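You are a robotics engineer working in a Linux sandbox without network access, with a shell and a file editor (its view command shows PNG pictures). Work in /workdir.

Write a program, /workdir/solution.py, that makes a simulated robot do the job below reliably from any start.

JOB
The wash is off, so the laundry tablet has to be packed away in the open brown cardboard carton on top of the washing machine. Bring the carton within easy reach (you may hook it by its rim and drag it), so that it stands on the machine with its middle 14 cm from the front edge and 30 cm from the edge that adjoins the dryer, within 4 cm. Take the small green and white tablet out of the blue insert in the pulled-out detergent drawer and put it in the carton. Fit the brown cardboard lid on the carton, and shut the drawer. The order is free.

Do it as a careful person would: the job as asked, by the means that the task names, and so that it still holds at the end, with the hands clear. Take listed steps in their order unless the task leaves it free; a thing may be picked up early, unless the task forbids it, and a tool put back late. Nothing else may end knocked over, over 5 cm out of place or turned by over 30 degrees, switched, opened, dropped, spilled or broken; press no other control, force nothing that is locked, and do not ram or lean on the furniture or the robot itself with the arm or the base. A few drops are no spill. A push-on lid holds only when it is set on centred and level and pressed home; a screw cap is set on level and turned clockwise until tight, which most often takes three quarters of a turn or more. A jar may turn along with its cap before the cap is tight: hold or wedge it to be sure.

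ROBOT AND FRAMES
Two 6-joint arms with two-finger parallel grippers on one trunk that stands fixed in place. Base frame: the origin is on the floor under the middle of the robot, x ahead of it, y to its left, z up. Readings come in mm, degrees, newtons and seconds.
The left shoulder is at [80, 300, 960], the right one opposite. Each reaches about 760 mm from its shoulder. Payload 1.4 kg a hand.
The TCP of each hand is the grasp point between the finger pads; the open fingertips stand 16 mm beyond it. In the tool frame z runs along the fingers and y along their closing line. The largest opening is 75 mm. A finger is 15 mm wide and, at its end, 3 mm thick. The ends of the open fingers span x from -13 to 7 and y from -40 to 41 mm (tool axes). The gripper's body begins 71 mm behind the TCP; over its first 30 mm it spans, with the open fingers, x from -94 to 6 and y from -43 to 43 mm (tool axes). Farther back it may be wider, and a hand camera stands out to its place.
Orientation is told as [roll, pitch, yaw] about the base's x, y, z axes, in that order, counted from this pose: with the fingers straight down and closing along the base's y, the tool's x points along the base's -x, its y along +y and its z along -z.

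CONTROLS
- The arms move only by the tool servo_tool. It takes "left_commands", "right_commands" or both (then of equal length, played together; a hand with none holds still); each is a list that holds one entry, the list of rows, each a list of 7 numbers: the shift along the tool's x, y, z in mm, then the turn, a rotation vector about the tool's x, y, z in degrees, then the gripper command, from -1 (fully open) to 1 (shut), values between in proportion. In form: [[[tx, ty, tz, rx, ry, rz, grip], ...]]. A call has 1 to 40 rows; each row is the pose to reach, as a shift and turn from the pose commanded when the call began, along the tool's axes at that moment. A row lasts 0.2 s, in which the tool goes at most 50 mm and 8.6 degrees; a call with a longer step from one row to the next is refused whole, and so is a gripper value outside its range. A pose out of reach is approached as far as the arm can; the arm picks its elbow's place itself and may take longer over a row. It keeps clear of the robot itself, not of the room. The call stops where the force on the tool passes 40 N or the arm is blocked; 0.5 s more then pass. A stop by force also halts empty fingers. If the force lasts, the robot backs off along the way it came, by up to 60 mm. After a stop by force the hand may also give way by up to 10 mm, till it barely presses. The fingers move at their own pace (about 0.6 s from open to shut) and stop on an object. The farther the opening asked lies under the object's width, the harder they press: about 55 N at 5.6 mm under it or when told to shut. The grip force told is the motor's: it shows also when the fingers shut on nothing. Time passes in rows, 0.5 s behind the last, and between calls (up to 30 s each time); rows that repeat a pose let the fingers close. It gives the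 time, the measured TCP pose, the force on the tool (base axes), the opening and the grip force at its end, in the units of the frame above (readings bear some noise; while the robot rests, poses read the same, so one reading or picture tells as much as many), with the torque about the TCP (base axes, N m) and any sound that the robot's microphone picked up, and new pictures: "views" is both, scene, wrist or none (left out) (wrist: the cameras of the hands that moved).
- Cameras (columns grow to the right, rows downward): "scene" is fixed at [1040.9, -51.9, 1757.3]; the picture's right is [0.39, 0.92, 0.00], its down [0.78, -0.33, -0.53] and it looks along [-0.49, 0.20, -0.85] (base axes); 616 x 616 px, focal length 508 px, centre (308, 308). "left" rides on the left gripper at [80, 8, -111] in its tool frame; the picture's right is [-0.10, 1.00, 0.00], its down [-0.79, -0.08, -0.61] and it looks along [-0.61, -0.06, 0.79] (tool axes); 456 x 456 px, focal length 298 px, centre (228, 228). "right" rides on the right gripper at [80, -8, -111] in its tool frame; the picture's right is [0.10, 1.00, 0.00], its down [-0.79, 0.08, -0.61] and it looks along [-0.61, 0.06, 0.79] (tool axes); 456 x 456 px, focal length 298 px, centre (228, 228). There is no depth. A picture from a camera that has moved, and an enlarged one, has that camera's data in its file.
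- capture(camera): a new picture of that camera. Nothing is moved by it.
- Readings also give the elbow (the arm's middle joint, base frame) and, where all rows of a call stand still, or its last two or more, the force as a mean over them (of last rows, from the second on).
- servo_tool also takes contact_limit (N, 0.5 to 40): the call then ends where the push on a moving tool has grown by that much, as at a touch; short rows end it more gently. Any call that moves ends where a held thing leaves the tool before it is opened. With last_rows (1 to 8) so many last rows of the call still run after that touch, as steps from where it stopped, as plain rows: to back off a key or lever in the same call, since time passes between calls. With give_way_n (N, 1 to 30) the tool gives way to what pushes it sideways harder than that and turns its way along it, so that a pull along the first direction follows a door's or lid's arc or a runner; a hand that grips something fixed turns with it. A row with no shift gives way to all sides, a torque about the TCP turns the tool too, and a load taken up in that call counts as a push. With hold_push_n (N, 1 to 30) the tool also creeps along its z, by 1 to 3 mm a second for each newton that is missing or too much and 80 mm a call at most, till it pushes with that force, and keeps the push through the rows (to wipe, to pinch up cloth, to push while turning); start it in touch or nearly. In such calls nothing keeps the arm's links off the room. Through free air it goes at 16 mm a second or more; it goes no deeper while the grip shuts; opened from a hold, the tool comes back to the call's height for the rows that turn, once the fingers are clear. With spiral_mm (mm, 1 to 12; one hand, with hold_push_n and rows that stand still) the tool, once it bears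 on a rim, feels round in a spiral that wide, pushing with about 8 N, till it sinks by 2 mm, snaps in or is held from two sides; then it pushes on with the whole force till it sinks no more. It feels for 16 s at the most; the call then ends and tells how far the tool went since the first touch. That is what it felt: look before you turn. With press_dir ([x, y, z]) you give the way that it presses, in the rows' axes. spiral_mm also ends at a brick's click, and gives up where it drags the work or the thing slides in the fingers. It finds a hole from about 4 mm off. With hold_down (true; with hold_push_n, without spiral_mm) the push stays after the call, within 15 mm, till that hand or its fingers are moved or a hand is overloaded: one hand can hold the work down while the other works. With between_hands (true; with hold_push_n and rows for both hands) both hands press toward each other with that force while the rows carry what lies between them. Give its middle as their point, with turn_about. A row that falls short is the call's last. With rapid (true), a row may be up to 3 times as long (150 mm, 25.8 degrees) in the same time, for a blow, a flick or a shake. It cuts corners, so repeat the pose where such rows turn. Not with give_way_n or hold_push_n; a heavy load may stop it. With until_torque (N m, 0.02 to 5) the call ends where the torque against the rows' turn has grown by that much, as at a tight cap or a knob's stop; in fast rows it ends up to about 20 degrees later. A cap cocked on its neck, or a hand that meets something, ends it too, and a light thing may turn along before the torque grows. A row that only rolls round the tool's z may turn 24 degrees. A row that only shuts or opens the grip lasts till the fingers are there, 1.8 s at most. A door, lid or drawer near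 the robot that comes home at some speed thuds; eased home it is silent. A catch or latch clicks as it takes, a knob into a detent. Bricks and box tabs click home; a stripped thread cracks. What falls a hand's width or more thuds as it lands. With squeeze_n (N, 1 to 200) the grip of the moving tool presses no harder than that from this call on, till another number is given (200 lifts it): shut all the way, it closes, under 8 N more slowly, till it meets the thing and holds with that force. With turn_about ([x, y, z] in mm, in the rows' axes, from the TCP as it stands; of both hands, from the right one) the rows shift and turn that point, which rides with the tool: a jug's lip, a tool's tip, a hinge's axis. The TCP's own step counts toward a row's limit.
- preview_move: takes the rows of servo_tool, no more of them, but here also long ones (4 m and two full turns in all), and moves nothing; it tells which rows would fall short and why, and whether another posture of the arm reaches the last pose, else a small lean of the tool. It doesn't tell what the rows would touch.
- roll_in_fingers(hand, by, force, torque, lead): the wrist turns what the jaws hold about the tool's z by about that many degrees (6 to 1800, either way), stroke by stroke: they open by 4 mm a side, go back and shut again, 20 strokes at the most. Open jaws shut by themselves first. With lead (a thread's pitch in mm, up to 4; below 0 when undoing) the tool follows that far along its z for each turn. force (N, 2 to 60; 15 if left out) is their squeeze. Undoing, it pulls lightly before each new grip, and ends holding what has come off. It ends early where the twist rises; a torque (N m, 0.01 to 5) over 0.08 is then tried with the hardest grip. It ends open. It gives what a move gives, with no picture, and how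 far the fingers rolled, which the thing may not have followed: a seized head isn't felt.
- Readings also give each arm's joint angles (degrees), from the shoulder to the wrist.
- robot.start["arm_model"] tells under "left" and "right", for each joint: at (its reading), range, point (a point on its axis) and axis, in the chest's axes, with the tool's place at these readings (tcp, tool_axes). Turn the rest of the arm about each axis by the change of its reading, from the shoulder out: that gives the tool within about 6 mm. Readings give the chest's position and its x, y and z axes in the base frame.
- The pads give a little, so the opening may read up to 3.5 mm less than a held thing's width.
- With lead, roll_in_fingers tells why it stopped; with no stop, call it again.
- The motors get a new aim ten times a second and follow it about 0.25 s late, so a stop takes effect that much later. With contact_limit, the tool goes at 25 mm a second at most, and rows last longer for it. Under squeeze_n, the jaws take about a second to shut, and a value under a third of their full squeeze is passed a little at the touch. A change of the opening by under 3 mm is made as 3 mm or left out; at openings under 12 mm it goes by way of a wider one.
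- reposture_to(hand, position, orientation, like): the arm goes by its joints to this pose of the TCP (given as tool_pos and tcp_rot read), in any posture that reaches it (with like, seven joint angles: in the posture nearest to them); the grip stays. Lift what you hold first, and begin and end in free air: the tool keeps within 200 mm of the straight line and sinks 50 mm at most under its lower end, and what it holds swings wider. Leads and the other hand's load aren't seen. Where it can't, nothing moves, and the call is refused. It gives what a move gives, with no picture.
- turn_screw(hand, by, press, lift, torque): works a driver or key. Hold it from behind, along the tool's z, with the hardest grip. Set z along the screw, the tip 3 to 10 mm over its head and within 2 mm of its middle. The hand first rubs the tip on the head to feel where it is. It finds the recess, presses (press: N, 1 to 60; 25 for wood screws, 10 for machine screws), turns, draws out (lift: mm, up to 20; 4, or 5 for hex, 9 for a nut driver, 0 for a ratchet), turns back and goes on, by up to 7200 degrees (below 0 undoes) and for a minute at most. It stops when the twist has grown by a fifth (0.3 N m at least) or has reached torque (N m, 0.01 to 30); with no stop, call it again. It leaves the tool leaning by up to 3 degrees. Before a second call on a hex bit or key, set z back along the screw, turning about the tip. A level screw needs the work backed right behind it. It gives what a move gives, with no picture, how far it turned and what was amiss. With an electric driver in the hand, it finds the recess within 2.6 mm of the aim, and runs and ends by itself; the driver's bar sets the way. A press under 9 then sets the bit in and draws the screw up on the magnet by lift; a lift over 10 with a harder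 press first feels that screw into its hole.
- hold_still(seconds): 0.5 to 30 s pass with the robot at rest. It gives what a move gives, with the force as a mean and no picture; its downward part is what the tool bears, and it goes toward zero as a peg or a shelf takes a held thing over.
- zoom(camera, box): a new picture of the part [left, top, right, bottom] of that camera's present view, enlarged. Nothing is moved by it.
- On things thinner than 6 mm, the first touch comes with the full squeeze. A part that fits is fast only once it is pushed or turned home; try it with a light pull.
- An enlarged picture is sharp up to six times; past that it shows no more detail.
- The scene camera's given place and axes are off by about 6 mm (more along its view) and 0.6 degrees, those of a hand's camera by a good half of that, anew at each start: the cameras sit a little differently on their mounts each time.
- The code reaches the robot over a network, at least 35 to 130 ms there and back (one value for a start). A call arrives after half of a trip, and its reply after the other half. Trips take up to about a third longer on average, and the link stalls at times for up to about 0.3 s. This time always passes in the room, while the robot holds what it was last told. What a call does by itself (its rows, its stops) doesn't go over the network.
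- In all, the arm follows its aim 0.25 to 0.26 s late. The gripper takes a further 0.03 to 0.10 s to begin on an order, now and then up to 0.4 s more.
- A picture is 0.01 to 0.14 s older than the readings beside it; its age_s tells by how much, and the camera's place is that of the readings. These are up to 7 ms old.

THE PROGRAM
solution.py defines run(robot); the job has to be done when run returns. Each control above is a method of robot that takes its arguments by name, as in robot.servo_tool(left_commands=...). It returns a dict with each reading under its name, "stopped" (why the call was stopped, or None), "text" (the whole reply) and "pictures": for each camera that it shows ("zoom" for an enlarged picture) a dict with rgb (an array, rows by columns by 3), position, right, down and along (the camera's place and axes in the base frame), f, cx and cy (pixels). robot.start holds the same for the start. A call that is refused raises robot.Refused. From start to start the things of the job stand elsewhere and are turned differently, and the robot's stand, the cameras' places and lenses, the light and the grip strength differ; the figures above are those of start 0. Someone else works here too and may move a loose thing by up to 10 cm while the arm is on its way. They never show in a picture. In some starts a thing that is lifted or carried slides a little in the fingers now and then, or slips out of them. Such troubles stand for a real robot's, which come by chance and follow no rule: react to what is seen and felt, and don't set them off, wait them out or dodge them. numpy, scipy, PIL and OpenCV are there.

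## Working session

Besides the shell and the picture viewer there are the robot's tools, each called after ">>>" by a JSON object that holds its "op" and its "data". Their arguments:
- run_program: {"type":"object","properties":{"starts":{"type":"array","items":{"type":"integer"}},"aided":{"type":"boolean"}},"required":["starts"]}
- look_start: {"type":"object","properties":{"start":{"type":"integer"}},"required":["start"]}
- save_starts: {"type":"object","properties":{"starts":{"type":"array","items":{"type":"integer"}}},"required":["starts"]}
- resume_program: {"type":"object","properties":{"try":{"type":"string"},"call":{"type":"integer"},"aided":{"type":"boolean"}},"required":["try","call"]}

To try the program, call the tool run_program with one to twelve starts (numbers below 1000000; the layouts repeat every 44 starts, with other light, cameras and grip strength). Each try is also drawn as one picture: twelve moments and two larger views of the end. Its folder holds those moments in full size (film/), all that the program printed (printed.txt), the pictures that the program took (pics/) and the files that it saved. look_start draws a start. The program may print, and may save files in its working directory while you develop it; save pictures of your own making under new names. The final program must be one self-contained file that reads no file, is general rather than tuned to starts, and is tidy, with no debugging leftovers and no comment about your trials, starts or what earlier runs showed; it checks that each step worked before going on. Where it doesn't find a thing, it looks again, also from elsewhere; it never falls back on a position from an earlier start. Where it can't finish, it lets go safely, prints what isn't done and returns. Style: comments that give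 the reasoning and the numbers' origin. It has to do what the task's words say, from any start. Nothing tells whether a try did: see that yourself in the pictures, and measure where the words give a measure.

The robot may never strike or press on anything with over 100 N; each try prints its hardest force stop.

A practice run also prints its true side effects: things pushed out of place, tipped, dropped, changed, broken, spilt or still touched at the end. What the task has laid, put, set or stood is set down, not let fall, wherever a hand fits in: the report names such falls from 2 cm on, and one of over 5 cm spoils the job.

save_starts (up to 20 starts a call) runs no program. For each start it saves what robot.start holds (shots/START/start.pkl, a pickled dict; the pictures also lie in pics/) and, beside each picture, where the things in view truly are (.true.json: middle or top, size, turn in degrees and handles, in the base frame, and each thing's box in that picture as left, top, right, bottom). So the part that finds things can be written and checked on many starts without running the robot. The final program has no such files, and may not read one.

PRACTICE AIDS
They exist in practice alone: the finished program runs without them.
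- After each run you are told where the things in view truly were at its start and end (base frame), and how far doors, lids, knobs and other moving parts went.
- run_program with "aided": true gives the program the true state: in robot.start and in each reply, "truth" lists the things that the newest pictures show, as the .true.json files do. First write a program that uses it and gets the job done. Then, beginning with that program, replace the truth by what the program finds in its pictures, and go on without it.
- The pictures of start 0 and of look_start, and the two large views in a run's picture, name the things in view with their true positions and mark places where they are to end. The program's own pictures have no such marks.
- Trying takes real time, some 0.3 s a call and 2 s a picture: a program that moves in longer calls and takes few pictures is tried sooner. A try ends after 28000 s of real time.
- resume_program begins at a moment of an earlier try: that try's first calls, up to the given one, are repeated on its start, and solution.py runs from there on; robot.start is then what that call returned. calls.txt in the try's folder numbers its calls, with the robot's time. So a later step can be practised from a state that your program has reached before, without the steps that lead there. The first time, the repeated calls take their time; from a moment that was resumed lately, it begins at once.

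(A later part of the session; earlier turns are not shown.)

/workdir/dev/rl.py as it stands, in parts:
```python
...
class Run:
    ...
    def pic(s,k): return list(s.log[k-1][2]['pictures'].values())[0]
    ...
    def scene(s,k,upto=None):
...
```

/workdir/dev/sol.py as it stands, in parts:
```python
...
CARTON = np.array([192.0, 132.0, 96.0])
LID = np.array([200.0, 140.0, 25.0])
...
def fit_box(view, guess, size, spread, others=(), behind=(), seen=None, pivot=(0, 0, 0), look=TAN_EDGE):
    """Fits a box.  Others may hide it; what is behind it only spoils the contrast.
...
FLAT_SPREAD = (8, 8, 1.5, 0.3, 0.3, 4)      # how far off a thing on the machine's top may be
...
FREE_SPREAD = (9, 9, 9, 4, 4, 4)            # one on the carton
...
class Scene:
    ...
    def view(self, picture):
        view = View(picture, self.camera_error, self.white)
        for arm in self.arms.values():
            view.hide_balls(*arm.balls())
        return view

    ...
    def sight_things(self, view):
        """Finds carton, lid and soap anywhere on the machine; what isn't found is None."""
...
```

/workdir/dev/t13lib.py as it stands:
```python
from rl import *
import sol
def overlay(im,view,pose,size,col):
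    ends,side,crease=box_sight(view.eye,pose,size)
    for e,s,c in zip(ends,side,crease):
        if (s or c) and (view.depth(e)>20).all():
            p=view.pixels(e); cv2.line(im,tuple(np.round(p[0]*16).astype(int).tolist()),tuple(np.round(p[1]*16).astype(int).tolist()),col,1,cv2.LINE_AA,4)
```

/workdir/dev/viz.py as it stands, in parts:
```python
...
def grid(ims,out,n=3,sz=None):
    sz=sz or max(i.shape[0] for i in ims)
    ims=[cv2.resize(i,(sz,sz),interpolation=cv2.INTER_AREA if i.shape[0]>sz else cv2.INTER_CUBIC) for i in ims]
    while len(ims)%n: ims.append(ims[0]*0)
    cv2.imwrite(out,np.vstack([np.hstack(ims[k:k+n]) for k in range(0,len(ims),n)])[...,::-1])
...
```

>>> {"op": "run_program", "data": {"starts": [3,14,38,13], "aided": true}}

```text
start 3: the program ran to its end; ended at 576 s after 545 calls; force stops 0; side effects: none; picture: runs/025_start3/film.png
truly, at the start (base frame, mm): keepsake box middle [672.0, 358.0, 898.0], turned 8.0 degrees; washing machine top top [590.0, 260.0, 850.0], turned -90.0 degrees; laundry tablet middle [404.0, -58.0, 754.0], turned -90.0 degrees; keepsake box lid middle [392.0, 199.0, 862.0], turned 73.0 degrees; washing machine detergent drawer middle [404.0, -83.0, 763.0], slid to 170.0 (shut 0.0, open 170.0); detergent insert middle [404.0, -58.0, 766.0], turned 0.0 degrees; washing machine programme dial middle [582.0, 19.0, 779.0], turned to 0.0 degrees (shut 0.0, open 300.0)
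truly, at the end (base frame, mm): keepsake box middle [571.0, 182.0, 898.0], turned 9.0 degrees; washing machine top top [590.0, 260.0, 850.0], turned -90.0 degrees; keepsake box lid middle [356.0, 218.0, 862.0], turned 74.0 degrees; washing machine detergent drawer middle [404.0, 87.0, 763.0], slid to -0.0 (shut 0.0, open 170.0)
truly, parts that move: washing machine detergent drawer slides from 0 (shut) to 170 (open) mm: 170 at the start, -0 to 170 on the way, -0 at the end; washing machine programme dial turns from 0 (shut) to 300 (open) degrees: 0 at the start, 0 to 0 on the way, 0 at the end; washing machine door turns from 0 (shut) to 125 (open) degrees: 0 at the start, 0 to 0 on the way, 0 at the end; washing machine start key slides from 0 (shut) to 2 (open) mm: -0 at the start, -0 to -0 on the way, -0 at the end; washing machine power key slides from 0 (shut) to 2 (open) mm: -0 at the start, -0 to -0 on the way, -0 at the end
214] C(167,241,9) L(-60,394,74) carton[-1.2, 2.1, 0.0, -0.5] lid[-2.3, 3.2, 0.5, -0.2] -> slide_lid left c0 dip78 to (-57,280,74) 1s
fix lid 0.98 [ 9. -2. -4.]
[237] C(167,241,9) L(-51,278,74) carton[-1.1, 1.7, 0.0, -0.5] lid[-3.3, 3.6, 0.5, -0.2] -> slide_lid left c0 dip78 to (-57,280,74) 1s
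fix lid 0.96 [  8. -10.  -4.]
[260] C(167,241,9) L(-51,278,74) carton[-1.1, 1.9, 0.0, -0.5] lid[-3.2, 3.5, 0.5, -0.2] -> slide_lid left c0 dip78 to (-57,280,74) 1s
fix lid 0.98 [  8. -10.  -4.]
[283] C(167,241,9) L(-51,278,74) carton[-1.1, 1.8, 0.0, -0.5] lid[-3.3, 3.5, 0.5, -0.2] -> slide_lid left c0 dip78 to (-57,280,74) 1s
fix lid 0.98 [  9. -10.  -4.]
[306] C(167,241,9) L(-51,279,74) carton[-1.1, 1.8, 0.0, -0.5] lid[-3.4, 3.7, 0.5, -0.2] -> slide_lid left c0 dip78 to (-57,280,74) 1s
fix lid 0.97 [  9. -11.  -4.]
[329] C(167,241,9) L(-51,279,74) carton[-1.1, 1.7, 0.0, -0.5] lid[-3.6, 4.0, 0.5, -0.2] -> slide_lid left c0 dip78 to (-57,280,74) 1s
fix lid 0.98 [  9. -10.  -4.]
[352] C(167,241,9) L(-51,278,74) carton[-1.1, 1.8, 0.0, -0.5] lid[-3.2, 3.4, 0.5, -0.2] -> slide_lid left c0 dip78 to (-57,280,74) 1s
fix lid 0.99 [  9. -10.  -4.]
[375] C(167,241,9) L(-51,278,74) carton[-1.1, 1.8, 0.0, -0.5] lid[-3.2, 3.5, 0.5, -0.2] -> slide_lid left c0 dip78 to (-57,280,74) 1s
fix lid 0.96 [  8. -10.  -4.]
[398] C(167,241,9) L(-50,278,74) carton[-1.1, 1.8, 0.0, -0.5] lid[-3.1, 3.4, 0.5, -0.2] -> slide_lid left c0 dip78 to (-57,280,74) 1s
fix lid 0.96 [  9. -10.  -4.]
[421] C(167,241,9) L(-50,278,74) carton[-1.1, 1.7, 0.0, -0.5] lid[-3.1, 3.4, 0.5, -0.2] -> slide_lid left c0 dip78 to (-57,280,74) 1s
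fix lid 0.98 [  9. -10.  -4.]
[444] C(167,241,9) L(-51,278,74) carton[-1.1, 1.7, 0.0, -0.5] lid[-3.2, 3.4, 0.5, -0.2] -> slide_lid left c0 dip78 to (-57,280,74) 1s
fix lid 0.99 [  9. -10.  -4.]
[467] C(167,241,9) L(-51,279,74) carton[-1.1, 1.8, 0.0, -0.5] lid[-3.5, 3.8, 0.5, -0.2] -> slide_lid left c0 dip78 to (-57,280,74) 1s
fix lid 0.98 [  9. -11.  -4.]
[490] C(167,241,9) L(-51,278,74) carton[-1.1, 1.7, 0.0, -0.5] lid[-3.2, 3.3, 0.5, -0.1] -> slide_lid left c0 dip78 to (-57,280,74) 1s
fix lid 0.97 [  9. -10.  -4.]
[513] C(167,241,9) L(-51,278,74) carton[-1.1, 1.8, 0.0, -0.5] lid[-3.2, 3.5, 0.5, -0.2] -> slide_lid left c0 dip78 to (-57,280,74) 1s
fix lid 0.98 [  9. -10.  -4.]
[536] C(167,241,9) L(-51,278,74) carton[-1.1, 1.9, 0.0, -0.5] lid[-3.3, 3.5, 0.5, -0.2] -> put_lid_on right c12 dip12 1s
fix lid 1.0 [-18.  10.  11.]
Setback: the hand fell short
Not done: the lid isn't home

start 14: the program ran to its end; ended at 240 s after 188 calls; force stops 1, the hardest at 40 N; side effects: none; picture: runs/025_start14/film.png
truly, at the start (base frame, mm): keepsake box middle [615.0, -346.0, 898.0], turned -158.0 degrees; washing machine top top [686.0, -318.0, 850.0], turned 135.0 degrees; laundry tablet middle [593.0, 38.0, 754.0], turned 135.0 degrees; keepsake box lid middle [741.0, -141.0, 862.0], turned 161.0 degrees; washing machine detergent drawer middle [575.0, 56.0, 763.0], slid to 170.0 (shut 0.0, open 170.0); laundry soap bar middle [400.0, -343.0, 864.0], turned 135.0 degrees; washing machine power key middle [350.0, -325.0, 775.0], slid to -0.0 (shut 0.0, open 2.0); washing machine start key middle [389.0, -286.0, 775.0], slid to -0.0 (shut 0.0, open 2.0); washing machine programme dial middle [521.0, -142.0, 779.0], turned to 0.0 degrees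 (shut 0.0, open 300.0); detergent insert middle [593.0, 38.0, 766.0], turned -135.0 degrees
truly, at the end (base frame, mm): keepsake box middle [638.0, -268.0, 898.0], turned -170.0 degrees; keepsake box lid middle [639.0, -269.0, 936.0], turned -170.0 degrees; washing machine detergent drawer middle [695.0, -64.0, 763.0], slid to 0.0 (shut 0.0, open 170.0); laundry soap bar middle [400.0, -343.0, 864.0], turned 135.0 degrees; washing machine start key middle [389.0, -286.0, 775.0], slid to -0.0 (shut 0.0, open 2.0); tumble dryer programme dial middle [170.0, -464.0, 779.0], turned to 0.0 degrees (shut 0.0, open 210.0); washing machine programme dial middle [521.0, -142.0, 779.0], turned to 0.0 degrees (shut 0.0, open 300.0)
truly, parts that move: washing machine detergent drawer slides from 0 (shut) to 170 (open) mm: 170 at the start, -0 to 170 on the way, 0 at the end; washing machine power key slides from 0 (shut) to 2 (open) mm: -0 at the start, -0 to -0 on the way, -0 at the end; washing machine start key slides from 0 (shut) to 2 (open) mm: -0 at the start, -0 to -0 on the way, -0 at the end; washing machine programme dial turns from 0 (shut) to 300 (open) degrees: 0 at the start, 0 to 0 on the way, 0 at the end; tumble dryer programme dial turns from 0 (shut) to 210 (open) degrees: 0 at the start, 0 to 0 on the way, 0 at the end; washing machine door turns from 0 (shut) to 125 (open) degrees: 0 at the start, 0 to 0 on the way, 0 at the end
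[10] C(253,288,-23) L(14,232,-64) carton[-0.0, -1.4, 0.0, 0.2] lid[1.9, 2.7, 0.5, -0.0] tablet[2.0, 4.2, 0.0, -0.0] -> slide_lid right c14 dip40 to (-20,170,-64) 0s
fix lid 0.89 [-3.  5.  1.]
Setback: the finger has slipped on the lid
[26] C(253,288,-23) L(14,232,-64) carton[-0.1, -1.5, 0.0, 0.2] lid[2.2, 2.8, 0.5, -0.0] tablet[2.0, 4.2, 0.0, 0.1] -> slide_lid right c14 dip40 to (-20,170,-64) 0s
fix lid 0.96 [-4. -0. -0.]
Setback: the finger has slipped on the lid
[44] C(253,288,-23) L(8,220,-66) carton[-0.1, -1.5, 0.0, 0.2] lid[2.1, 3.6, 0.5, 0.1] tablet[2.0, 4.2, 0.0, 0.0] -> slide_lid right c14 dip40 to (-20,170,-66) 0s
fix lid 1.0 [1. 2. 5.]
[63] C(253,288,-23) L(-18,171,-75) carton[-0.1, -1.5, 0.0, 0.2] lid[2.3, 4.6, 0.5, -0.4] tablet[2.0, 4.3, 0.0, -0.2] -> pack_tablet right c20 dip46 0s
fix insert 0.82 [-0.  6.  3.]
tablet off None False
fix carton 0.98 [4. 0. 4.]
[91] C(253,288,-23) L(-18,171,-75) carton[-0.1, -1.5, 0.0, 0.2] lid[2.3, 4.6, 0.5, -0.4] -> shut_drawer left c2 dip10 0s
fix drawer 0.81 [-5.  6. -8.]
drawer -2.8 [1.  0.3 0.6]
[110] C(253,288,-23) L(-18,171,-75) carton[-0.1, -1.4, 0.0, 0.2] lid[2.5, 5.0, 0.5, -0.4] -> drag_carton right c2 dip57 to (190,229,-38) 1s
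fix carton 1.0 [1. 4. 1.]
[131] C(187,230,-38) L(-18,171,-75) carton[-0.4, 0.2, 0.0, 0.1] lid[2.5, 4.9, 0.5, -0.4] -> put_lid_on left c9 dip12 1s
fix lid 1.0 [ 5. -2. -4.]
held change [-8.9 -1.7  0.3 -2.9  0.2 -0.8]
[155] C(188,242,-36) L(206,227,-36) carton[0.7, 1.1, 0.0, -0.0] lid[2.5, 3.6, -0.9, -0.2] -> nudge_lid right c1 dip12 0s
fix lid 1.0 [-2. -3.  1.]
stroke 31 [-13.   2.  49.] 6.7
[170] C(184,244,-36) L(177,245,-36) carton[0.6, 1.2, 0.0, 0.4] lid[3.6, 6.3, 2.1, 0.3] -> press_lid right c5 dip52 0s
fix lid 0.93 [ 1. -3.  2.]
Setback: no way is found to put the lid on
[188] C(179,248,-35) L(175,249,-36) carton[0.5, 1.0, 0.0, -0.2] lid[3.0, 3.6, 0.8, -0.7] -> None  0s
Done.

start 38: the program ran to its end; ended at 244 s after 162 calls; force stops 0; side effects: none; picture: runs/025_start38/film.png
truly, at the start (base frame, mm): keepsake box middle [766.0, 364.0, 898.0], turned 11.0 degrees; washing machine top top [640.0, 210.0, 850.0], turned -90.0 degrees; laundry tablet middle [454.0, -108.0, 754.0], turned -90.0 degrees; keepsake box lid middle [460.0, 246.0, 862.0], turned -6.0 degrees; washing machine detergent drawer middle [454.0, -133.0, 763.0], slid to 170.0 (shut 0.0, open 170.0); detergent insert middle [454.0, -108.0, 766.0], turned 0.0 degrees; washing machine programme dial middle [632.0, -31.0, 779.0], turned to 0.0 degrees (shut 0.0, open 300.0)
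truly, at the end (base frame, mm): keepsake box middle [620.0, 130.0, 898.0], turned 41.0 degrees; keepsake box lid middle [419.0, 263.0, 862.0], turned -6.0 degrees; washing machine detergent drawer middle [454.0, 37.0, 763.0], slid to -0.0 (shut 0.0, open 170.0)
truly, parts that move: washing machine detergent drawer slides from 0 (shut) to 170 (open) mm: 170 at the start, -0 to 170 on the way, -0 at the end; washing machine programme dial turns from 0 (shut) to 300 (open) degrees: 0 at the start, 0 to 0 on the way, 0 at the end; washing machine start key slides from 0 (shut) to 2 (open) mm: -0 at the start, -0 to -0 on the way, -0 at the end; washing machine power key slides from 0 (shut) to 2 (open) mm: -0 at the start, -0 to -0 on the way, -0 at the end; washing machine door turns from 0 (shut) to 125 (open) degrees: 0 at the start, 0 to 0 on the way, 0 at the end
[10] C(311,474,10) L(1,356,-6) carton[0.5, 2.8, 0.0, -0.6] lid[-2.9, 3.1, 0.5, 0.5] tablet[2.1, -0.5, 0.0, -0.0] -> drag_carton left c5 dip33 to (209,289,52) 0s
fix carton 0.88 [-20.  -4.  -7.]
[30] C(211,290,55) L(0,356,-6) carton[0.5, 0.8, 0.0, 0.1] lid[-3.8, 3.4, 0.5, 0.4] tablet[2.3, -0.6, 0.0, -0.1] -> drag_carton left c2 dip45 to (166,210,55) 0s
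Setback: the carton has been moved
[38] C(176,222,56) L(5,354,-6) carton[0.9, 1.0, 0.0, -0.5] lid[0.4, 1.0, 0.5, 0.4] tablet[2.3, -0.5, 0.0, 0.4] -> pack_tablet left c15 dip52 0s
fix insert 0.83 [-3.  9.  0.]
tablet off [ 5.5 -0.3  0. ] False
fix carton 0.97 [ 1.  8. -6.]
[64] C(176,222,56) L(5,354,-6) carton[1.0, 1.0, 0.0, -0.4] lid[0.4, 0.9, 0.5, 0.4] -> shut_drawer right c6 dip30 0s
fix drawer 0.94 [-3. -2. -0.]
drawer -2.0 [-15.5 -28.9  11.8]
[95] C(176,222,55) L(5,354,-6) carton[1.1, 0.9, 0.0, -0.5] lid[0.6, 0.9, 0.5, 0.4] -> slide_lid left c0 dip78 to (-37,370,-6) 1s
fix lid 1.0 [-4.  2. -1.]
[113] C(176,222,56) L(-37,372,-6) carton[1.2, 0.9, 0.0, -0.5] lid[-0.7, 2.2, 0.5, 0.5] -> drag_carton left c2 dip51 to (166,242,41) 1s
fix carton 1.0 [-0.  4. -6.]
[129] C(164,239,41) L(-38,372,-6) carton[-0.3, 2.1, 0.0, -0.4] lid[-0.8, 2.1, 0.5, 0.5] -> put_lid_on right c8 dip12 1s
Setback: the hand fell short
[135] C(164,239,41) L(-37,372,-6) carton[-0.3, 2.1, 0.0, -0.3] lid[-0.2, 1.7, 0.5, 0.5] -> put_lid_on right c8 dip12 1s
Setback: the hand fell short
[141] C(164,239,41) L(-37,372,-6) carton[-0.4, 2.1, 0.0, -0.4] lid[-0.1, 1.7, 0.5, 0.5] -> put_lid_on right c8 dip12 1s
Setback: the hand fell short
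[147] C(164,239,41) L(-38,372,-6) carton[-0.4, 2.1, 0.0, -0.4] lid[-1.0, 2.3, 0.5, 0.5] -> put_lid_on right c8 dip12 1s
Setback: the hand fell short
[153] C(164,239,41) L(-37,372,-6) carton[-0.4, 2.1, 0.0, -0.4] lid[-0.1, 1.7, 0.5, 0.5] -> put_lid_on right c8 dip12 1s
Setback: the hand fell short
[159] C(164,239,41) L(-38,372,-6) carton[-0.4, 2.1, 0.0, -0.4] lid[-0.8, 2.2, 0.5, 0.5] -> put_lid_on right c8 dip12 1s
Setback: the hand fell short
Not done: the lid isn't home

start 13: the program ran to its end; ended at 327 s after 249 calls; force stops 1, the hardest at 40 N; side effects: none; picture: runs/025_start13/film.png
truly, at the start (base frame, mm): keepsake box middle [758.0, 208.0, 898.0], turned 20.0 degrees; washing machine top top [690.0, 210.0, 850.0], turned -90.0 degrees; laundry tablet middle [504.0, -108.0, 754.0], turned -90.0 degrees; keepsake box lid middle [509.0, 178.0, 862.0], turned 46.0 degrees; washing machine detergent drawer middle [504.0, -133.0, 763.0], slid to 170.0 (shut 0.0, open 170.0); detergent insert middle [504.0, -108.0, 766.0], turned 0.0 degrees; washing machine programme dial middle [682.0, -31.0, 779.0], turned to 0.0 degrees (shut 0.0, open 300.0)
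truly, at the end (base frame, mm): keepsake box middle [679.0, 123.0, 898.0], turned 7.0 degrees; keepsake box lid middle [680.0, 123.0, 936.0], turned 7.0 degrees; washing machine detergent drawer middle [504.0, 37.0, 763.0], slid to 0.0 (shut 0.0, open 170.0)
truly, parts that move: washing machine detergent drawer slides from 0 (shut) to 170 (open) mm: 170 at the start, 0 to 170 on the way, 0 at the end; washing machine programme dial turns from 0 (shut) to 300 (open) degrees: 0 at the start, 0 to 0 on the way, 0 at the end; washing machine start key slides from 0 (shut) to 2 (open) mm: -0 at the start, -0 to -0 on the way, -0 at the end; washing machine power key slides from 0 (shut) to 2 (open) mm: -0 at the start, -0 to -0 on the way, -0 at the end; washing machine drum turns from 0 (shut) to 360 (open) degrees: 0 at the start, 0 to 0 on the way, 0 at the end; washing machine door turns from 0 (shut) to 125 (open) degrees: 0 at the start, 0 to 0 on the way, 0 at the end
1, 0.5, 0.3] tablet[2.2, -1.1, 0.0, -0.6] -> drag_carton left c4 dip33 to (202,416,-10) 0s
fix carton 0.77 [12.  3.  7.]
[32] C(198,416,-11) L(4,286,46) carton[1.1, 0.0, 0.0, 0.4] lid[0.4, 0.1, 0.5, 0.3] tablet[2.2, -1.1, 0.0, 0.0] -> drag_carton left c2 dip39 to (101,466,-41) 0s
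Setback: the carton has been moved
[40] C(252,357,-10) L(4,286,46) carton[1.1, 0.7, 0.0, -0.2] lid[0.5, 0.0, 0.5, 0.2] tablet[2.1, -1.1, 0.0, -0.0] -> drag_carton left c8 dip33 to (101,466,-40) 0s
fix carton 0.71 [-2. -4.  9.]
[66] C(101,461,-40) L(4,286,46) carton[2.2, -0.4, 0.0, -0.8] lid[0.6, -0.0, 0.5, 0.2] tablet[2.2, -1.1, 0.0, 0.1] -> pack_tablet left c20 dip46 0s
fix insert 0.62 [10. -9.  9.]
tablet off None False
Setback: something holds the hand back
[86] C(102,461,-40) L(4,286,46) carton[2.4, -0.5, 0.0, -0.8] lid[0.8, -0.1, 0.5, 0.2] tablet[1.8, -1.0, 0.0, 1.2] -> pack_tablet left c26 dip46 0s
fix insert 0.62 [ 6. -8.  8.]
Setback: the tablet isn't where it was
[95] C(101,461,-40) L(4,286,46) carton[2.1, -0.3, 0.0, -0.8] lid[0.7, -0.0, 0.5, 0.2] tablet[1.6, -0.9, 0.0, -0.0] -> pack_tablet left c26 dip45 0s
fix insert 0.72 [  2. -11.   8.]
tablet off [17.2 -0.6  0. ] False
fix carton 0.84 [2. 5. 3.]
[123] C(102,461,-40) L(4,286,46) carton[2.7, -0.7, 0.0, -0.7] lid[0.5, 0.0, 0.5, 0.3] -> shut_drawer right c6 dip30 0s
fix drawer 0.75 [  2. -11.  10.]
drawer -12.9 [-13.7 -16.7   6.7]
[150] C(101,461,-40) L(4,286,46) carton[2.1, -0.3, 0.0, -0.8] lid[0.5, 0.0, 0.5, 0.2] -> slide_lid left c1 dip65 to (-47,340,46) 1s
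fix lid 0.84 [ 7. -3. -2.]
[169] C(101,461,-40) L(-43,342,47) carton[2.3, -0.5, 0.0, -0.7] lid[1.6, -0.3, 0.5, -0.4] -> drag_carton left c8 dip27 to (165,242,5) 1s
fix carton 0.81 [2. 2. 3.]
Setback: stopped in row 3 (left hand): the force on the tool passed its limit at 40 N (the readings are from after the stop); the commanded pose is now the measured one
[192] C(164,241,5) L(-43,342,47) carton[0.3, -0.0, 0.0, 0.2] lid[1.5, -0.5, 0.5, -0.4] -> put_lid_on right c5 dip12 1s
fix lid 0.82 [-15.   0.  16.]
held change [-7.5 19.8 -5.2 -1.5  1.7  2.4]
[218] C(167,230,7) L(135,226,7) carton[1.4, -0.3, 0.0, -0.2] lid[-0.8, 0.4, -4.2, 0.2] -> nudge_lid right c0 dip4 0s
fix lid 0.81 [-9. -5.  7.]
stroke 40 [-17.  -1.  47.] 7.1
[234] C(173,231,7) L(175,231,7) carton[1.5, -0.7, 0.0, -0.3] lid[1.2, -0.9, -0.7, -0.3] -> press_lid left c9 dip40 0s
fix lid 0.96 [ 6. -1.  1.]
[249] C(174,231,7) L(175,230,7) carton[0.9, -0.9, 0.0, -0.4] lid[0.9, -1.3, -0.7, -0.3] -> None  0s
Done.
```

```bash
cd /workdir/runs; sed -n 129,142p 025_start38/trace.txt | cut -c1-420; echo; tail -10 025_start3/trace.txt | cut -c1-420; echo; head -30 025_start3/printed.txt | cut -c1-220
```

```text
129 survey.measure_apart.measure.close_view 
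130 put_lid_on.approach.grip.play r x1 t169.3 [271.7, -298.8, 1086.4] [0.2, -35.0, 0.4] F[0.8, 2.0, -0.2] gap 62.0 0.0  
131 put_lid_on.approach.travel.play r x31 t175.2 [286.4, 241.1, 934.0] [75.9, 0.1, -62.1] F[1.0, -4.0, 3.1] gap 62.0 0.0  ['right hand out of reach, approached as far as the arm can: row 26 (row 26: the arm would meet the other arm; short by 4.0 mm and 1.0 degrees)', 'the left upper arm leant on something, up to 6 N']
132 stand_back.travel.play r x21 t180.0 [269.4, -296.1, 1081.8] [-0.5, -34.7, 0.5] F[-0.1, 1.3, -2.7] gap 62.0 0.1  ['the left upper arm leant on something, up to 4 N']
133 survey.wide_view 
134 survey.measure_apart.measure.close_view 
135 survey.measure_apart.measure.close_view 
136 put_lid_on.approach.grip.play r x1 t182.1 [269.5, -296.1, 1081.8] [-0.5, -34.7, 0.5] F[-0.6, 1.1, -2.2] gap 62.0 0.1  
137 put_lid_on.approach.travel.play r x31 t188.0 [285.4, 238.9, 926.0] [75.1, -1.8, -61.8] F[0.0, -5.7, 2.1] gap 62.0 0.0  ['right hand out of reach, approached as far as the arm can: row 26 (row 26: the arm would meet the other arm; short by 11.0 mm and 2.0 degrees)', 'the left upper arm leant on something, up to 6 N']
138 stand_back.travel.play r x21 t192.8 [272.1, -295.6, 1079.4] [0.4, -34.6, 0.0] F[0.6, 0.6, -1.5] gap 62.0 0.1  
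139 survey.wide_view 
140 survey.measure_apart.measure.close_view 
141 survey.measure_apart.measure.close_view 
142 put_lid_on.approach.grip.play r x1 t194.8 [272.1, -295.6, 1079.4] [0.4, -34.6, 0.0] F[0.2, 1.2, -1.7] gap 62.0 0.1  

536 survey.measure_apart.measure.close_view 
537 put_lid_on.approach.grip.play r x1 t560.7 [301.9, -297.6, 1011.1] [0.3, -14.2, 0.4] F[-1.1, 0.2, -0.9] gap 61.5 0.1  
538 put_lid_on.approach.travel.play r x27 t566.7 [273.1, 101.0, 880.6] [-78.5, 0.3, 178.3] F[0.7, 1.3, 2.8] gap 61.5 0.1  
539 put_lid_on.approach.stands_still.measure.close_view 
540 put_lid_on.approach.settle.glide.play r x1 t567.5 [270.8, 100.1, 873.8] [-77.8, -0.2, 178.4] F[2.1, 0.4, 3.7] gap 61.5 0.0  
541 put_lid_on.approach.hand_view 
542 put_lid_on.take.reach.glide.play r x4 t568.9 [260.8, 104.4, 873.1] [-77.6, -0.2, 179.5] F[2.5, 0.1, -3.7] gap 61.5 0.0  ["right hand out of reach, approached as far as the arm can: row 3 (row 3: the arm would meet the robot's body; short by 8.0 mm and 0.0 degrees)"]
543 put_lid_on.take.reach.settle.glide.play r x2 t569.7 [260.8, 104.4, 873.1] [-77.6, -0.2, 179.5] F[1.8, 1.5, -3.2] gap 61.5 0.1  ["right hand out of reach, approached as far as the arm can: row 1 (row 1: the arm would meet the robot's body; short by 7.0 mm and 0.0 degrees)"]
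544 put_lid_on.take.reach.settle.glide.play r x2 t570.4 [260.8, 104.4, 873.1] [-77.6, -0.2, 179.5] F[1.6, 1.4, -2.8] gap 61.5 0.0  ["right hand out of reach, approached as far as the arm can: row 1 (row 1: the arm would meet the robot's body; short by 7.0 mm and 0.0 degrees)"]
545 travel.play r x27 t576.4 [299.1, -298.3, 1014.4] [0.1, -14.4, 0.3] F[0.1, 1.6, -2.6] gap 61.5 0.1  

[10] C(268,417,8) L(-14,259,73) carton[-0.3, 2.0, 0.0, 0.2] lid[-2.3, 2.6, 0.5, 0.0] tablet[0.7, -0.9, 0.0, -0.4] -> pack_tablet left c10 dip76 0s
fix insert 0.69 [  3. -20.   1.]
tablet off [-1.1  0.6  0. ] True
fix carton 0.81 [ 8.  0. 11.]
[41] C(267,419,8) L(-14,258,73) carton[-1.7, 3.7, 0.0, 0.2] lid[-2.2, 2.4, 0.5, 0.0] -> shut_drawer right c6 dip30 0s
fix drawer 0.84 [-3. -3.  2.]
drawer -7.5 [ -6.1 -20.6  12.2]
[67] C(267,419,8) L(-14,259,73) carton[-1.6, 3.6, 0.0, 0.1] lid[-2.3, 2.6, 0.5, 0.0] -> slide_lid left c0 dip78 to (-57,370,73) 1s
fix lid 1.0 [  8. -10.  -4.]
[90] C(267,419,8) L(-60,377,74) carton[-1.6, 3.6, 0.0, 0.1] lid[-2.5, 3.9, 0.5, -0.4] -> drag_carton left c2 dip45 to (165,241,8) 1s
fix carton 1.0 [ 9.  1. 11.]
[112] C(167,241,9) L(-56,373,74) carton[-1.1, 1.9, 0.0, -0.6] lid[1.2, -0.1, 0.5, 0.2] -> put_lid_on right c7 dip12 1s
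Setback: something holds the hand back
[122] C(167,241,9) L(-56,373,74) carton[-1.1, 2.0, 0.0, -0.5] lid[1.3, -0.2, 0.5, 0.2] -> put_lid_on right c28 dip12 1s
Setback: something holds the hand back
[132] C(167,241,9) L(-56,373,74) carton[-1.2, 2.0, 0.0, -0.5] lid[1.1, 0.1, 0.5, 0.2] -> slide_lid left c1 dip78 to (-57,430,74) 1s
fix lid 1.0 [ 6.  1. -4.]
[151] C(167,241,9) L(-55,429,74) carton[-1.2, 2.0, 0.0, -0.5] lid[-2.2, 3.4, 0.5, -0.2] -> put_lid_on right c8 dip12 1s
Setback: something holds the hand back
[161] C(167,241,9) L(-55,429,74) carton[-1.2, 2.0, 0.0, -0.5] lid[-2.1, 3.3, 0.5, -0.2] -> put_lid_on right c28 dip12 1s
Setback: something holds the hand back
[171] C(167,241,9) L(-54,429,74) carton[-1.1, 1.9, 0.0, -0.5] lid[-1.9, 3.1, 0.5, -0.2] -> slide_lid left c1 dip78 to (-67,400,74) 1s
fix lid 1.0 [ 8.  2. -4.]
[194] C(167,241,9) L(-60,394,74) carton[-1.2, 2.0, 0.0, -0.5] lid[-2.3, 3.3, 0.5, -0.2] -> put_lid_on right c15 dip12 1s
Setback: something holds the hand back
[204] C(166,241,9) L(-60,394,74) carton[-1.3, 2.2, 0.0, -0.5] lid[-2.3, 3.2, 0.5, -0.2] -> put_lid_on right c35 dip12 1s
Setback: something holds the hand back
[214] C(167,241,9) L(-60,394,74) carton[-1.2, 2.1, 0.0, -0.5] lid[-2.3, 3.2, 0.5, -0.2] -> slide_lid left c0 dip78 to (-57,280,74) 1s
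fix lid 0.98 [ 9. -2. -4.]
[237] C(167,241,9) L(-51,278,74) carton[-1.1, 1.7, 0.0, -0.5] lid[-3.3, 3.6, 0.5, -0.2] -> slide_lid left c0 dip78 to (-57,280,74) 1s
```

```bash
cd /workdir/runs; sed -n 237,260p 025_start3/trace.txt | cut -c1-260; echo; sed -n 170,188p 025_start14/trace.txt | cut -c1-260
```

```text
237 survey.measure_apart.measure.close_view 
238 slide_lid.pressing.visit.approach.grip.play l x1 t303.9 [262.2, 290.9, 1070.8] [0.0, -38.5, 0.8] F[1.6, -2.2, 2.6] gap 0.0 17.5  
239 slide_lid.pressing.visit.approach.travel.play l x7 t305.8 [346.2, 220.0, 914.8] [1.1, -14.8, -13.5] F[-4.2, 1.5, -1.4] gap 0.0 17.2  
240 slide_lid.pressing.visit.approach.stands_still.measure.close_view 
241 slide_lid.pressing.visit.approach.settle.glide.play l x2 t306.9 [349.2, 220.0, 928.1] [0.2, -12.3, -15.6] F[-5.4, -0.2, -2.4] gap 0.0 17.4  
242 slide_lid.pressing.visit.approach.settle.glide.play l x1 t307.6 [349.4, 221.7, 930.0] [0.2, -12.1, -15.2] F[-3.6, 0.7, -1.3] gap 0.0 17.4  
243 slide_lid.pressing.visit.approach.hand_view 
244 slide_lid.pressing.reach.glide.play l x4 t309.3 [362.0, 213.2, 906.2] [0.0, -12.6, -15.1] F[0.2, 1.2, 1.8] gap 0.0 17.6  
245 slide_lid.pressing.reach.settle.glide.play l x1 t310.1 [359.8, 213.1, 901.4] [-0.1, -12.1, -15.1] F[-0.4, 0.5, 1.6] gap 0.0 17.5  
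246 slide_lid.pressing.glide.play l x4 t311.4 [359.4, 212.8, 892.3] [0.2, -12.4, -14.9] F[1.7, -0.1, 14.9] gap 0.0 17.2  
247 slide_lid.glide.play l x11 t314.2 [358.7, 212.9, 892.7] [0.2, -13.8, -14.8] F[-0.5, -0.2, 14.1] gap 0.0 17.3  
248 slide_lid.follow_lid.measure.close_view 
249 slide_lid.glide.play l x1 t315.0 [358.2, 212.7, 893.2] [0.2, -15.3, -14.8] F[2.0, 1.3, 14.0] gap 0.0 16.9  
250 slide_lid.follow_lid.measure.close_view 
251 slide_lid.glide.play l x1 t315.9 [357.5, 212.9, 893.9] [0.1, -16.8, -14.8] F[2.1, -0.1, 13.6] gap 0.0 17.1  
252 slide_lid.follow_lid.measure.close_view 
253 slide_lid.glide.play l x1 t316.7 [356.8, 213.0, 894.2] [0.1, -18.1, -14.8] F[1.5, -0.2, 14.7] gap 0.0 17.2  
254 slide_lid.follow_lid.measure.close_view 
255 slide_lid.pressing.glide.play l x3 t317.9 [358.7, 212.7, 892.6] [0.3, -14.0, -14.8] F[-5.6, 3.1, 11.6] gap 0.0 17.5  
256 slide_lid.pressing.visit.glide.play l x4 t319.3 [349.6, 214.0, 911.7] [0.3, -10.4, -14.7] F[0.1, 0.8, -3.1] gap 0.0 17.0  
257 stand_back.travel.play l x7 t321.2 [262.5, 291.3, 1071.0] [0.3, -38.3, 0.3] F[1.7, -0.3, 2.7] gap 0.0 17.5  
258 survey.wide_view 
259 survey.measure_apart.measure.close_view 
260 survey.measure_apart.measure.close_view 

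170 survey.measure_covered.close_view 
171 press_lid.pressing.visit.approach.grip.play r x1 t223.5 [274.4, -300.2, 1086.4] [0.2, -35.1, -0.6] F[0.9, -0.4, -2.1] gap 0.0 14.3  ['stops so far: 1, the hardest at 40 N']
172 press_lid.pressing.visit.approach.travel.play r x12 t226.5 [621.5, -270.9, 1004.9] [38.0, -0.3, -87.0] F[-8.7, 0.8, -2.8] gap 0.0 14.8  ['stops so far: 1, the hardest at 40 N']
173 press_lid.pressing.visit.approach.stands_still.measure.close_view 
174 press_lid.pressing.visit.approach.settle.glide.play r x1 t227.4 [623.2, -268.9, 1004.1] [38.3, -0.2, -87.0] F[-7.7, -0.1, -1.7] gap 0.0 14.3  ['stops so far: 1, the hardest at 40 N']
175 press_lid.pressing.visit.approach.settle.glide.play r x1 t228.2 [623.9, -268.9, 1002.6] [38.2, 0.1, -86.9] F[-4.5, -0.3, -0.3] gap 0.0 14.4  ['stops so far: 1, the hardest at 40 N']
176 press_lid.pressing.visit.approach.hand_view 
177 press_lid.pressing.reach.glide.play r x4 t229.8 [626.0, -270.6, 981.9] [38.4, 0.1, -87.0] F[-0.8, 1.0, 3.0] gap 0.0 14.6  ['stops so far: 1, the hardest at 40 N']
178 press_lid.pressing.reach.settle.glide.play r x1 t230.6 [624.3, -270.5, 976.5] [38.0, -0.1, -86.7] F[0.6, 0.9, 1.4] gap 0.0 14.9  ['stops so far: 1, the hardest at 40 N']
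179 press_lid.pressing.glide.play r x5 t232.2 [631.4, -270.9, 961.9] [40.7, 0.0, -86.6] F[4.0, -0.1, 4.6] gap 0.0 14.9  ['stops so far: 1, the hardest at 40 N'] carton ([638.0, -268.0, 898.0], -170.0, 0) lid ([639.0, -269.0, 936.0], -170.0, 0)
180 press_lid.pressing.glide.play r x1 t232.9 [631.5, -270.9, 962.2] [40.7, 0.0, -86.6] F[2.6, -0.3, 4.0] gap 0.0 14.7  ['stops so far: 1, the hardest at 40 N']
181 press_lid.pressing.visit.glide.play r x4 t234.3 [622.6, -270.4, 988.1] [37.4, 0.4, -86.6] F[-7.1, 0.8, -2.8] gap 0.0 14.6  ['stops so far: 1, the hardest at 40 N']
182 stand_back.travel.play r x12 t237.3 [275.8, -300.0, 1088.1] [0.6, -35.6, -1.2] F[2.3, 1.2, 4.7] gap 0.0 14.7  ['stops so far: 1, the hardest at 40 N']
183 survey.wide_view 
184 survey.measure_apart.measure.close_view 
185 survey.measure_apart.measure.close_view 
186 survey.measure_apart.measure.close_view 
187 survey.wide_view 
188 survey.measure_covered.close_view 
```

```bash
cd /workdir/runs; sed -n 113,121p 025_start3/trace.txt | cut -c1-420; sed -n 152,158p 025_start3/trace.txt | cut -c1-420; echo; grep -h -o "the arm would [a-z' ]*\|[a-z ]*leant on[a-z ]*" */trace.txt | sort | uniq -c; grep -l "leant on" */trace.txt; ls 025_start38/film | head -20
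```

```text
113 put_lid_on.approach.grip.play r x1 t137.6 [301.8, -298.2, 1012.2] [0.2, -14.5, 0.3] F[-1.1, 1.3, -2.0] gap 61.5 0.0  
114 put_lid_on.approach.travel.play r x26 t143.4 [285.8, 194.1, 908.9] [-83.0, 2.8, 178.6] F[-1.7, -3.9, 7.1] gap 60.9 0.1  
115 put_lid_on.approach.stands_still.measure.close_view 
116 put_lid_on.approach.settle.glide.play r x3 t144.6 [285.2, 197.3, 908.2] [-83.4, 3.7, 179.3] F[-3.3, -5.1, 10.3] gap 60.6 0.1  
117 put_lid_on.approach.settle.glide.play r x3 t145.8 [288.2, 201.5, 903.8] [-79.2, 1.4, 179.6] F[0.3, 1.0, 4.7] gap 60.6 0.0  
118 put_lid_on.approach.settle.glide.play r x1 t146.5 [287.3, 201.2, 903.0] [-78.3, 0.7, 179.7] F[2.5, 3.9, 2.1] gap 60.9 0.1  
119 stand_back.travel.play r x27 t152.5 [301.3, -297.7, 1011.0] [0.2, -14.5, 0.3] F[0.1, 0.8, -1.8] gap 61.5 0.1  
120 survey.wide_view 
121 survey.measure_apart.measure.close_view 
152 put_lid_on.approach.grip.play r x1 t192.1 [300.8, -297.6, 1012.0] [0.4, -14.3, 0.5] F[-1.2, 0.4, -2.3] gap 61.5 0.0  
153 put_lid_on.approach.travel.play r x28 t198.3 [285.0, 251.6, 909.1] [-82.7, 2.3, 178.4] F[-3.4, -5.9, 7.8] gap 60.9 0.0  
154 put_lid_on.approach.stands_still.measure.close_view 
155 put_lid_on.approach.settle.glide.play r x3 t199.5 [285.8, 254.4, 908.7] [-83.2, 3.3, 179.1] F[-3.7, -7.7, 10.2] gap 60.9 0.0  
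156 put_lid_on.approach.settle.glide.play r x3 t200.7 [287.3, 257.7, 904.7] [-79.6, 1.3, 179.2] F[-1.5, -2.4, 6.6] gap 60.9 0.0  
157 put_lid_on.approach.settle.glide.play r x1 t201.4 [286.8, 257.5, 904.0] [-78.5, 0.5, 179.1] F[1.2, 4.5, 4.0] gap 60.9 0.0  
158 stand_back.travel.play r x27 t207.4 [302.4, -298.8, 1011.3] [0.2, -14.6, 0.6] F[0.6, 0.4, -1.8] gap 61.5 0.1  

      8 the arm would meet the other arm
      3 the arm would meet the robot's body
      8 the left upper arm leant on something
023_start38/trace.txt
025_start38/trace.txt
00_0s.png
01_10s.png
02_35s.png
03_46s.png
04_76s.png
05_97s.png
06_122s.png
07_144s.png
08_180s.png
09_193s.png
10_218s.png
11_244s.png
```

```bash
cd /workdir/dev; cat rl.py; cat > t16.py <<'EOF'
from rl import *
from t13lib import overlay
r=Run('025_start14'); sc=r.scene(10); ims=[]
sc.picture=r.pic(183); v=sc.view(sc.picture); v.cover[:]=1e6; sc.overview=v
sc.sight_things(v)
print(sc.carton[:3,3].round(), None if sc.lid is None else sc.lid[:3,3].round())
im=r.pic(183)['rgb'].copy(); overlay(im,v,sc.carton,CARTON,(0,255,0))
if sc.lid is not None: overlay(im,v,sc.lid,LID,(255,0,0))
ims.append(im)
for k in (185,186):
    v=sc.view(r.pic(k)); v.cover[:]=1e6; im=r.pic(k)['rgb'].copy()
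    if sc.lid is not None:
        p,s,sh=fit_box(v,sc.lid,LID,FLAT_SPREAD if k==185 else FREE_SPREAD,[(sc.carton,CARTON)]); print(k,s,sh,p[:3,3].round()); overlay(im,v,p,LID,(255,0,0))
    ims.append(im)
viz.grid(ims,'/tmp/p.png',n=3,sz=520)
EOF
OMP_NUM_THREADS=1 python3 t16.py
```

```text
"helpers to replay run logs"
import sys,pickle,glob,re
sys.path.insert(0,'/workdir/dev')
from sol import *
import viz
np.set_printoptions(linewidth=200,suppress=True,precision=2)
class Run:
    def __init__(s,name):
        s.d='/workdir/runs/'+name; s.log=pickle.load(open(s.d+'/log.pkl','rb')); s.lines=open(s.d+'/trace.txt').read().split('\n')
    def calls(s,w): return [int(l.split()[0]) for l in s.lines if w in l]
    def pic(s,k): return list(s.log[k-1][2]['pictures'].values())[0]
    def truth(s,k):
        T={}
        for n,_,r in s.log[:k]:
            for t in r.get('truth') or []: T[t['name']]=t
        return T
    def scene(s,k,upto=None):
        "a scene whose robot replays the log from call k on; the machine is located as in the run"
        run=s
        class R:
            class Refused(Exception): pass
            n=k-1
            def capture(r,camera): r.n+=1; return run.log[r.n-1][2]
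            def zoom(r,camera,box): r.n+=1; return run.log[r.n-1][2]
        def readings(k): return next(r for n,_,r in s.log[:k][::-1] if 'left_tool_pos' in r and n=='servo_tool')
        r=R(); r.start=dict(readings(k)); r.start['pictures']=viz.load(0)[0]['pictures']
        l=Link(r); sc=Scene(l,{h:Arm(l,h) for h in HANDS})
        c=s.calls('locate.wide')[-1]; r.n=c-1; l.readings=readings(c); sc.locate()
        r.n=k-1; l.readings=readings(k)
        return sc
[ 640. -264.  901.] None
```

View /tmp/p.png

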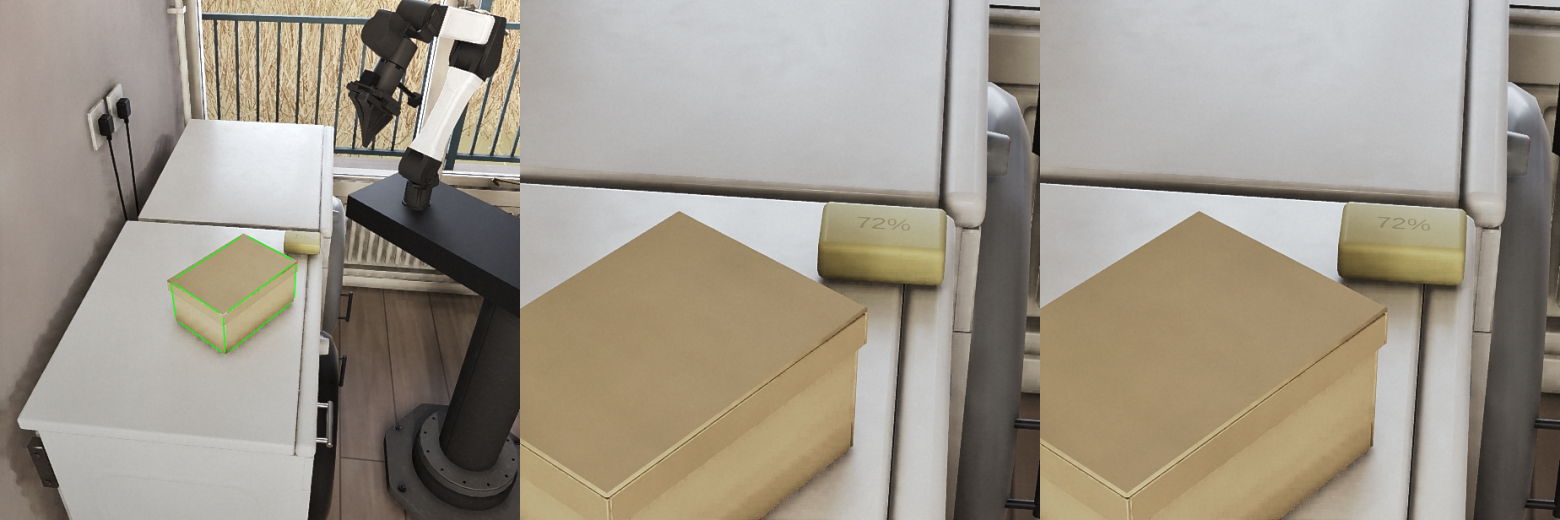

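```bash
cd /workdir/dev; cat t5.py; cat plansim.py; cat fake.py | head -40
```

```text
from fake import *
import sys
for i in range(int(sys.argv[1]),60,2):
    r=Fake(i); l=Link(r); arms={h:Arm(l,h) for h in HANDS}; sc=Scene(l,arms); T=r.T
    assert sc.locate(); sc.sight_things(sc.overview)
    tab=sc.sight_tablet(sc.close_view(sc.insert,100)); t0=sc.sight_tablet(sc.overview)
    E=[e(sc.carton,T['keepsake box']),e(sc.lid,T['keepsake box lid']),e(tab,T['laundry tablet']),e(t0,T['laundry tablet'])]
    if max(np.abs(x).max() for x in E)>8: print(i,*[x.round() for x in E])
    for st in (1,.6,.35):
        t=T['keepsake box']; ok=any(np.abs(e(p,t)).max()<22 for p in search_box(sc.overview,sc.machine,CARTON,(),st))
        if not ok: print('  ',i,'strict',st,'misses')
"ideal execution of the plans on the true layout"
import sys,time
from fake import *
def setup(i):
    r=Fake(i); j=Job(r); sc=j.scene; T=r.T
    t=T['laundry tablet']; sc.machine=standing(*t['centre'][:2],0,t['yaw']+90)
    P=lambda n:standing(*T[n]['centre'],T[n]['yaw'])
    sc.carton=levelled(P('keepsake box'),CARTON); sc.lid=levelled(P('keepsake box lid'),LID); sc.tablet=P('laundry tablet')
    sc.soap=(P('laundry soap bar'),SOAP) if 'laundry soap bar' in T else None
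    sc.insert=sc.machine@shift(z=768); sc.overview=View(r.start['pictures']['scene'])
    j.link.readings=dict(r.start)
    return j
def put(j,arm,pose):
    e=Rotation.from_matrix((pose@inverse(DOWN))[:3,:3]).as_euler('xyz',degrees=True)
    j.link.readings[arm.hand+'_tool_pos']=pose[:3,3]; j.link.readings[arm.hand+'_tcp_rot']=e; arm.aim=pose
def desc(plan,k):
    p=plan.poses[k]; q=arm_joints(plan.arm.hand,p)
    return f"{plan.arm.hand[0]} c{plan.cost:.0f} dip{np.degrees(np.arcsin(-p[2,2])):.0f} q{q[3:].round().astype(int).tolist()}"
def where(sc,p): return f"({sc.local(p[:3,3])[0]:.0f},{sc.local(p[:3,3])[1]:.0f},{wrapped(yaw_of(p)-yaw_of(sc.machine),180):.0f})"
def nud(j,arm,g):
    c=j.scene.carton; L=j.planner.lay_lid(arm,g,c); o=(inverse(c)@L[-1])[:2,3]; r=[]
    i=np.argmax(abs(o)); w0=np.sign(o[i])*np.eye(3)[i]; w1=np.cross([0,0,1],w0)
    for w in (w0,w1,-w1,-w0):
        p=j.planner.nudge(c,c@askew(SKIRT*w,12*w),w,20); r.append(f"{p.cost:.0f}")
    return f"fit{arm.rate((L@j.planner.lid_grasps[0][g])[None],j.scene.blocks(arm,carton=False,lid=False),25,6)[0]:.0f} N"+'/'.join(r)
def sim(i,noise=1):
    rng=np.random.default_rng(i); j=setup(i); sc=j.scene; out=[]; t0=time.time()
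    for n in ('drag_carton','slide_lid','pack_tablet','shut_drawer','put_lid_on'): setattr(j,n,n)
    for a in j.arms.values(): put(j,a,j.planner.rest(a)[0])
    out.append(f"carton{where(sc,sc.carton)} lid{where(sc,sc.lid)} M{sc.machine[:2,3].round()}")
    def rough(p): return nudged(p,noise*rng.normal(size=6)*[3,3,0,0,0,2.5])
    for k in range(14):
        try: name,*a=j.next_step()
        except Setback as s: out.append('FAIL '+str(s)); break
        if name=='drag_carton': sc.carton=rough(a[1][-1]); out.append(f"drag {len(a[1])} {where(sc,a[1][-1])} {desc(a[0],1)}")
        if name=='slide_lid': sc.lid=rough(a[1][-1]); out.append(f"slide {len(a[1])} {where(sc,a[1][-1])} {desc(a[0],1)}")
        if name=='pack_tablet' and len(a)>3:
            t=a[3][-1]@inverse(a[0].poses[-1])@sc.tablet; sc.tablet=rough(levelled(t,TABLET)); out.append(f"RELAY {where(sc,t)} {desc(a[0],-1)}"); continue
        if name=='pack_tablet': sc.packed=True; out.append(f"pick w{a[1]:.0f}+{a[2]} {desc(a[0],-1)} put {desc(j.planner.put_tablet(a[0].arm,sc.carton,a[1]+16),-1)}")
        if name=='shut_drawer':
            sc.drawer_out=0; out.append("drawer "+(desc(a[0],-1)+f" v{(sc.machine[:3,1]@a[0].poses[-1][:3,2]):.2f}" if a[0].arm else 'FAIL'))
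        if name=='put_lid_on': out.append(f"LID {desc(a[0],1)} off {sc.off_goal(sc.carton):.0f} G{j.planner.lid_grasps[0][a[1]][:2,3].round()} {nud(j,a[0].arm,a[1])}"); break
    else: out.append('FAIL loop')
    print(i,f"{time.time()-t0:.0f}s",' | '.join(out),flush=True)
if __name__=='__main__':
    for i in eval(sys.argv[1]): sim(i)
from sol import *
import viz, kin, copy
class Fake:
    "replays a saved start; zooms are cut from the wide picture"
    class Refused(Exception): pass
    def __init__(s,i): s.start,s.T=viz.load(i)
    def capture(s,camera): return {'pictures':s.start['pictures']}
    def zoom(s,camera,box):
        p=dict(s.start['pictures'][camera]); k=616/(box[2]-box[0])
        p['rgb']=cv2.resize(p['rgb'][box[1]:box[3],box[0]:box[2]],(616,616),interpolation=cv2.INTER_CUBIC)
        p['f']*=k; p['cx']=(p['cx']-box[0])*k; p['cy']=(p['cy']-box[1])*k
        return {'pictures':{'zoom':p}}
def e(p,t): return (np.append(p[:2,3]-t['centre'][:2],wrapped(yaw_of(p)-t['yaw'],180)) if p is not None else np.full(3,99.))
if __name__=='__main__':
    import sys
    for i in range(int(sys.argv[1]),60,2):
        r=Fake(i); l=Link(r); arms={h:Arm(l,h) for h in HANDS}; sc=Scene(l,arms); T=r.T
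        assert sc.locate(); sc.sight_things(sc.overview)
        tab=sc.sight_tablet(sc.close_view(sc.machine[:3,3]+[0,0,760],100))
        so=T.get('laundry soap bar')
        print(i,*np.concatenate([e(sc.machine@turn('z',90),T['laundry tablet']),e(sc.carton,T['keepsake box']),e(sc.lid,T['keepsake box lid']),e(tab,T['laundry tablet'])]).round(1),'#',None if sc.soap is None else (sc.local(sc.soap[0][:3,3]).round()[:2],sc.soap[1].round()[:2]), e(sc.soap[0],so).round() if so and sc.soap else '')
```

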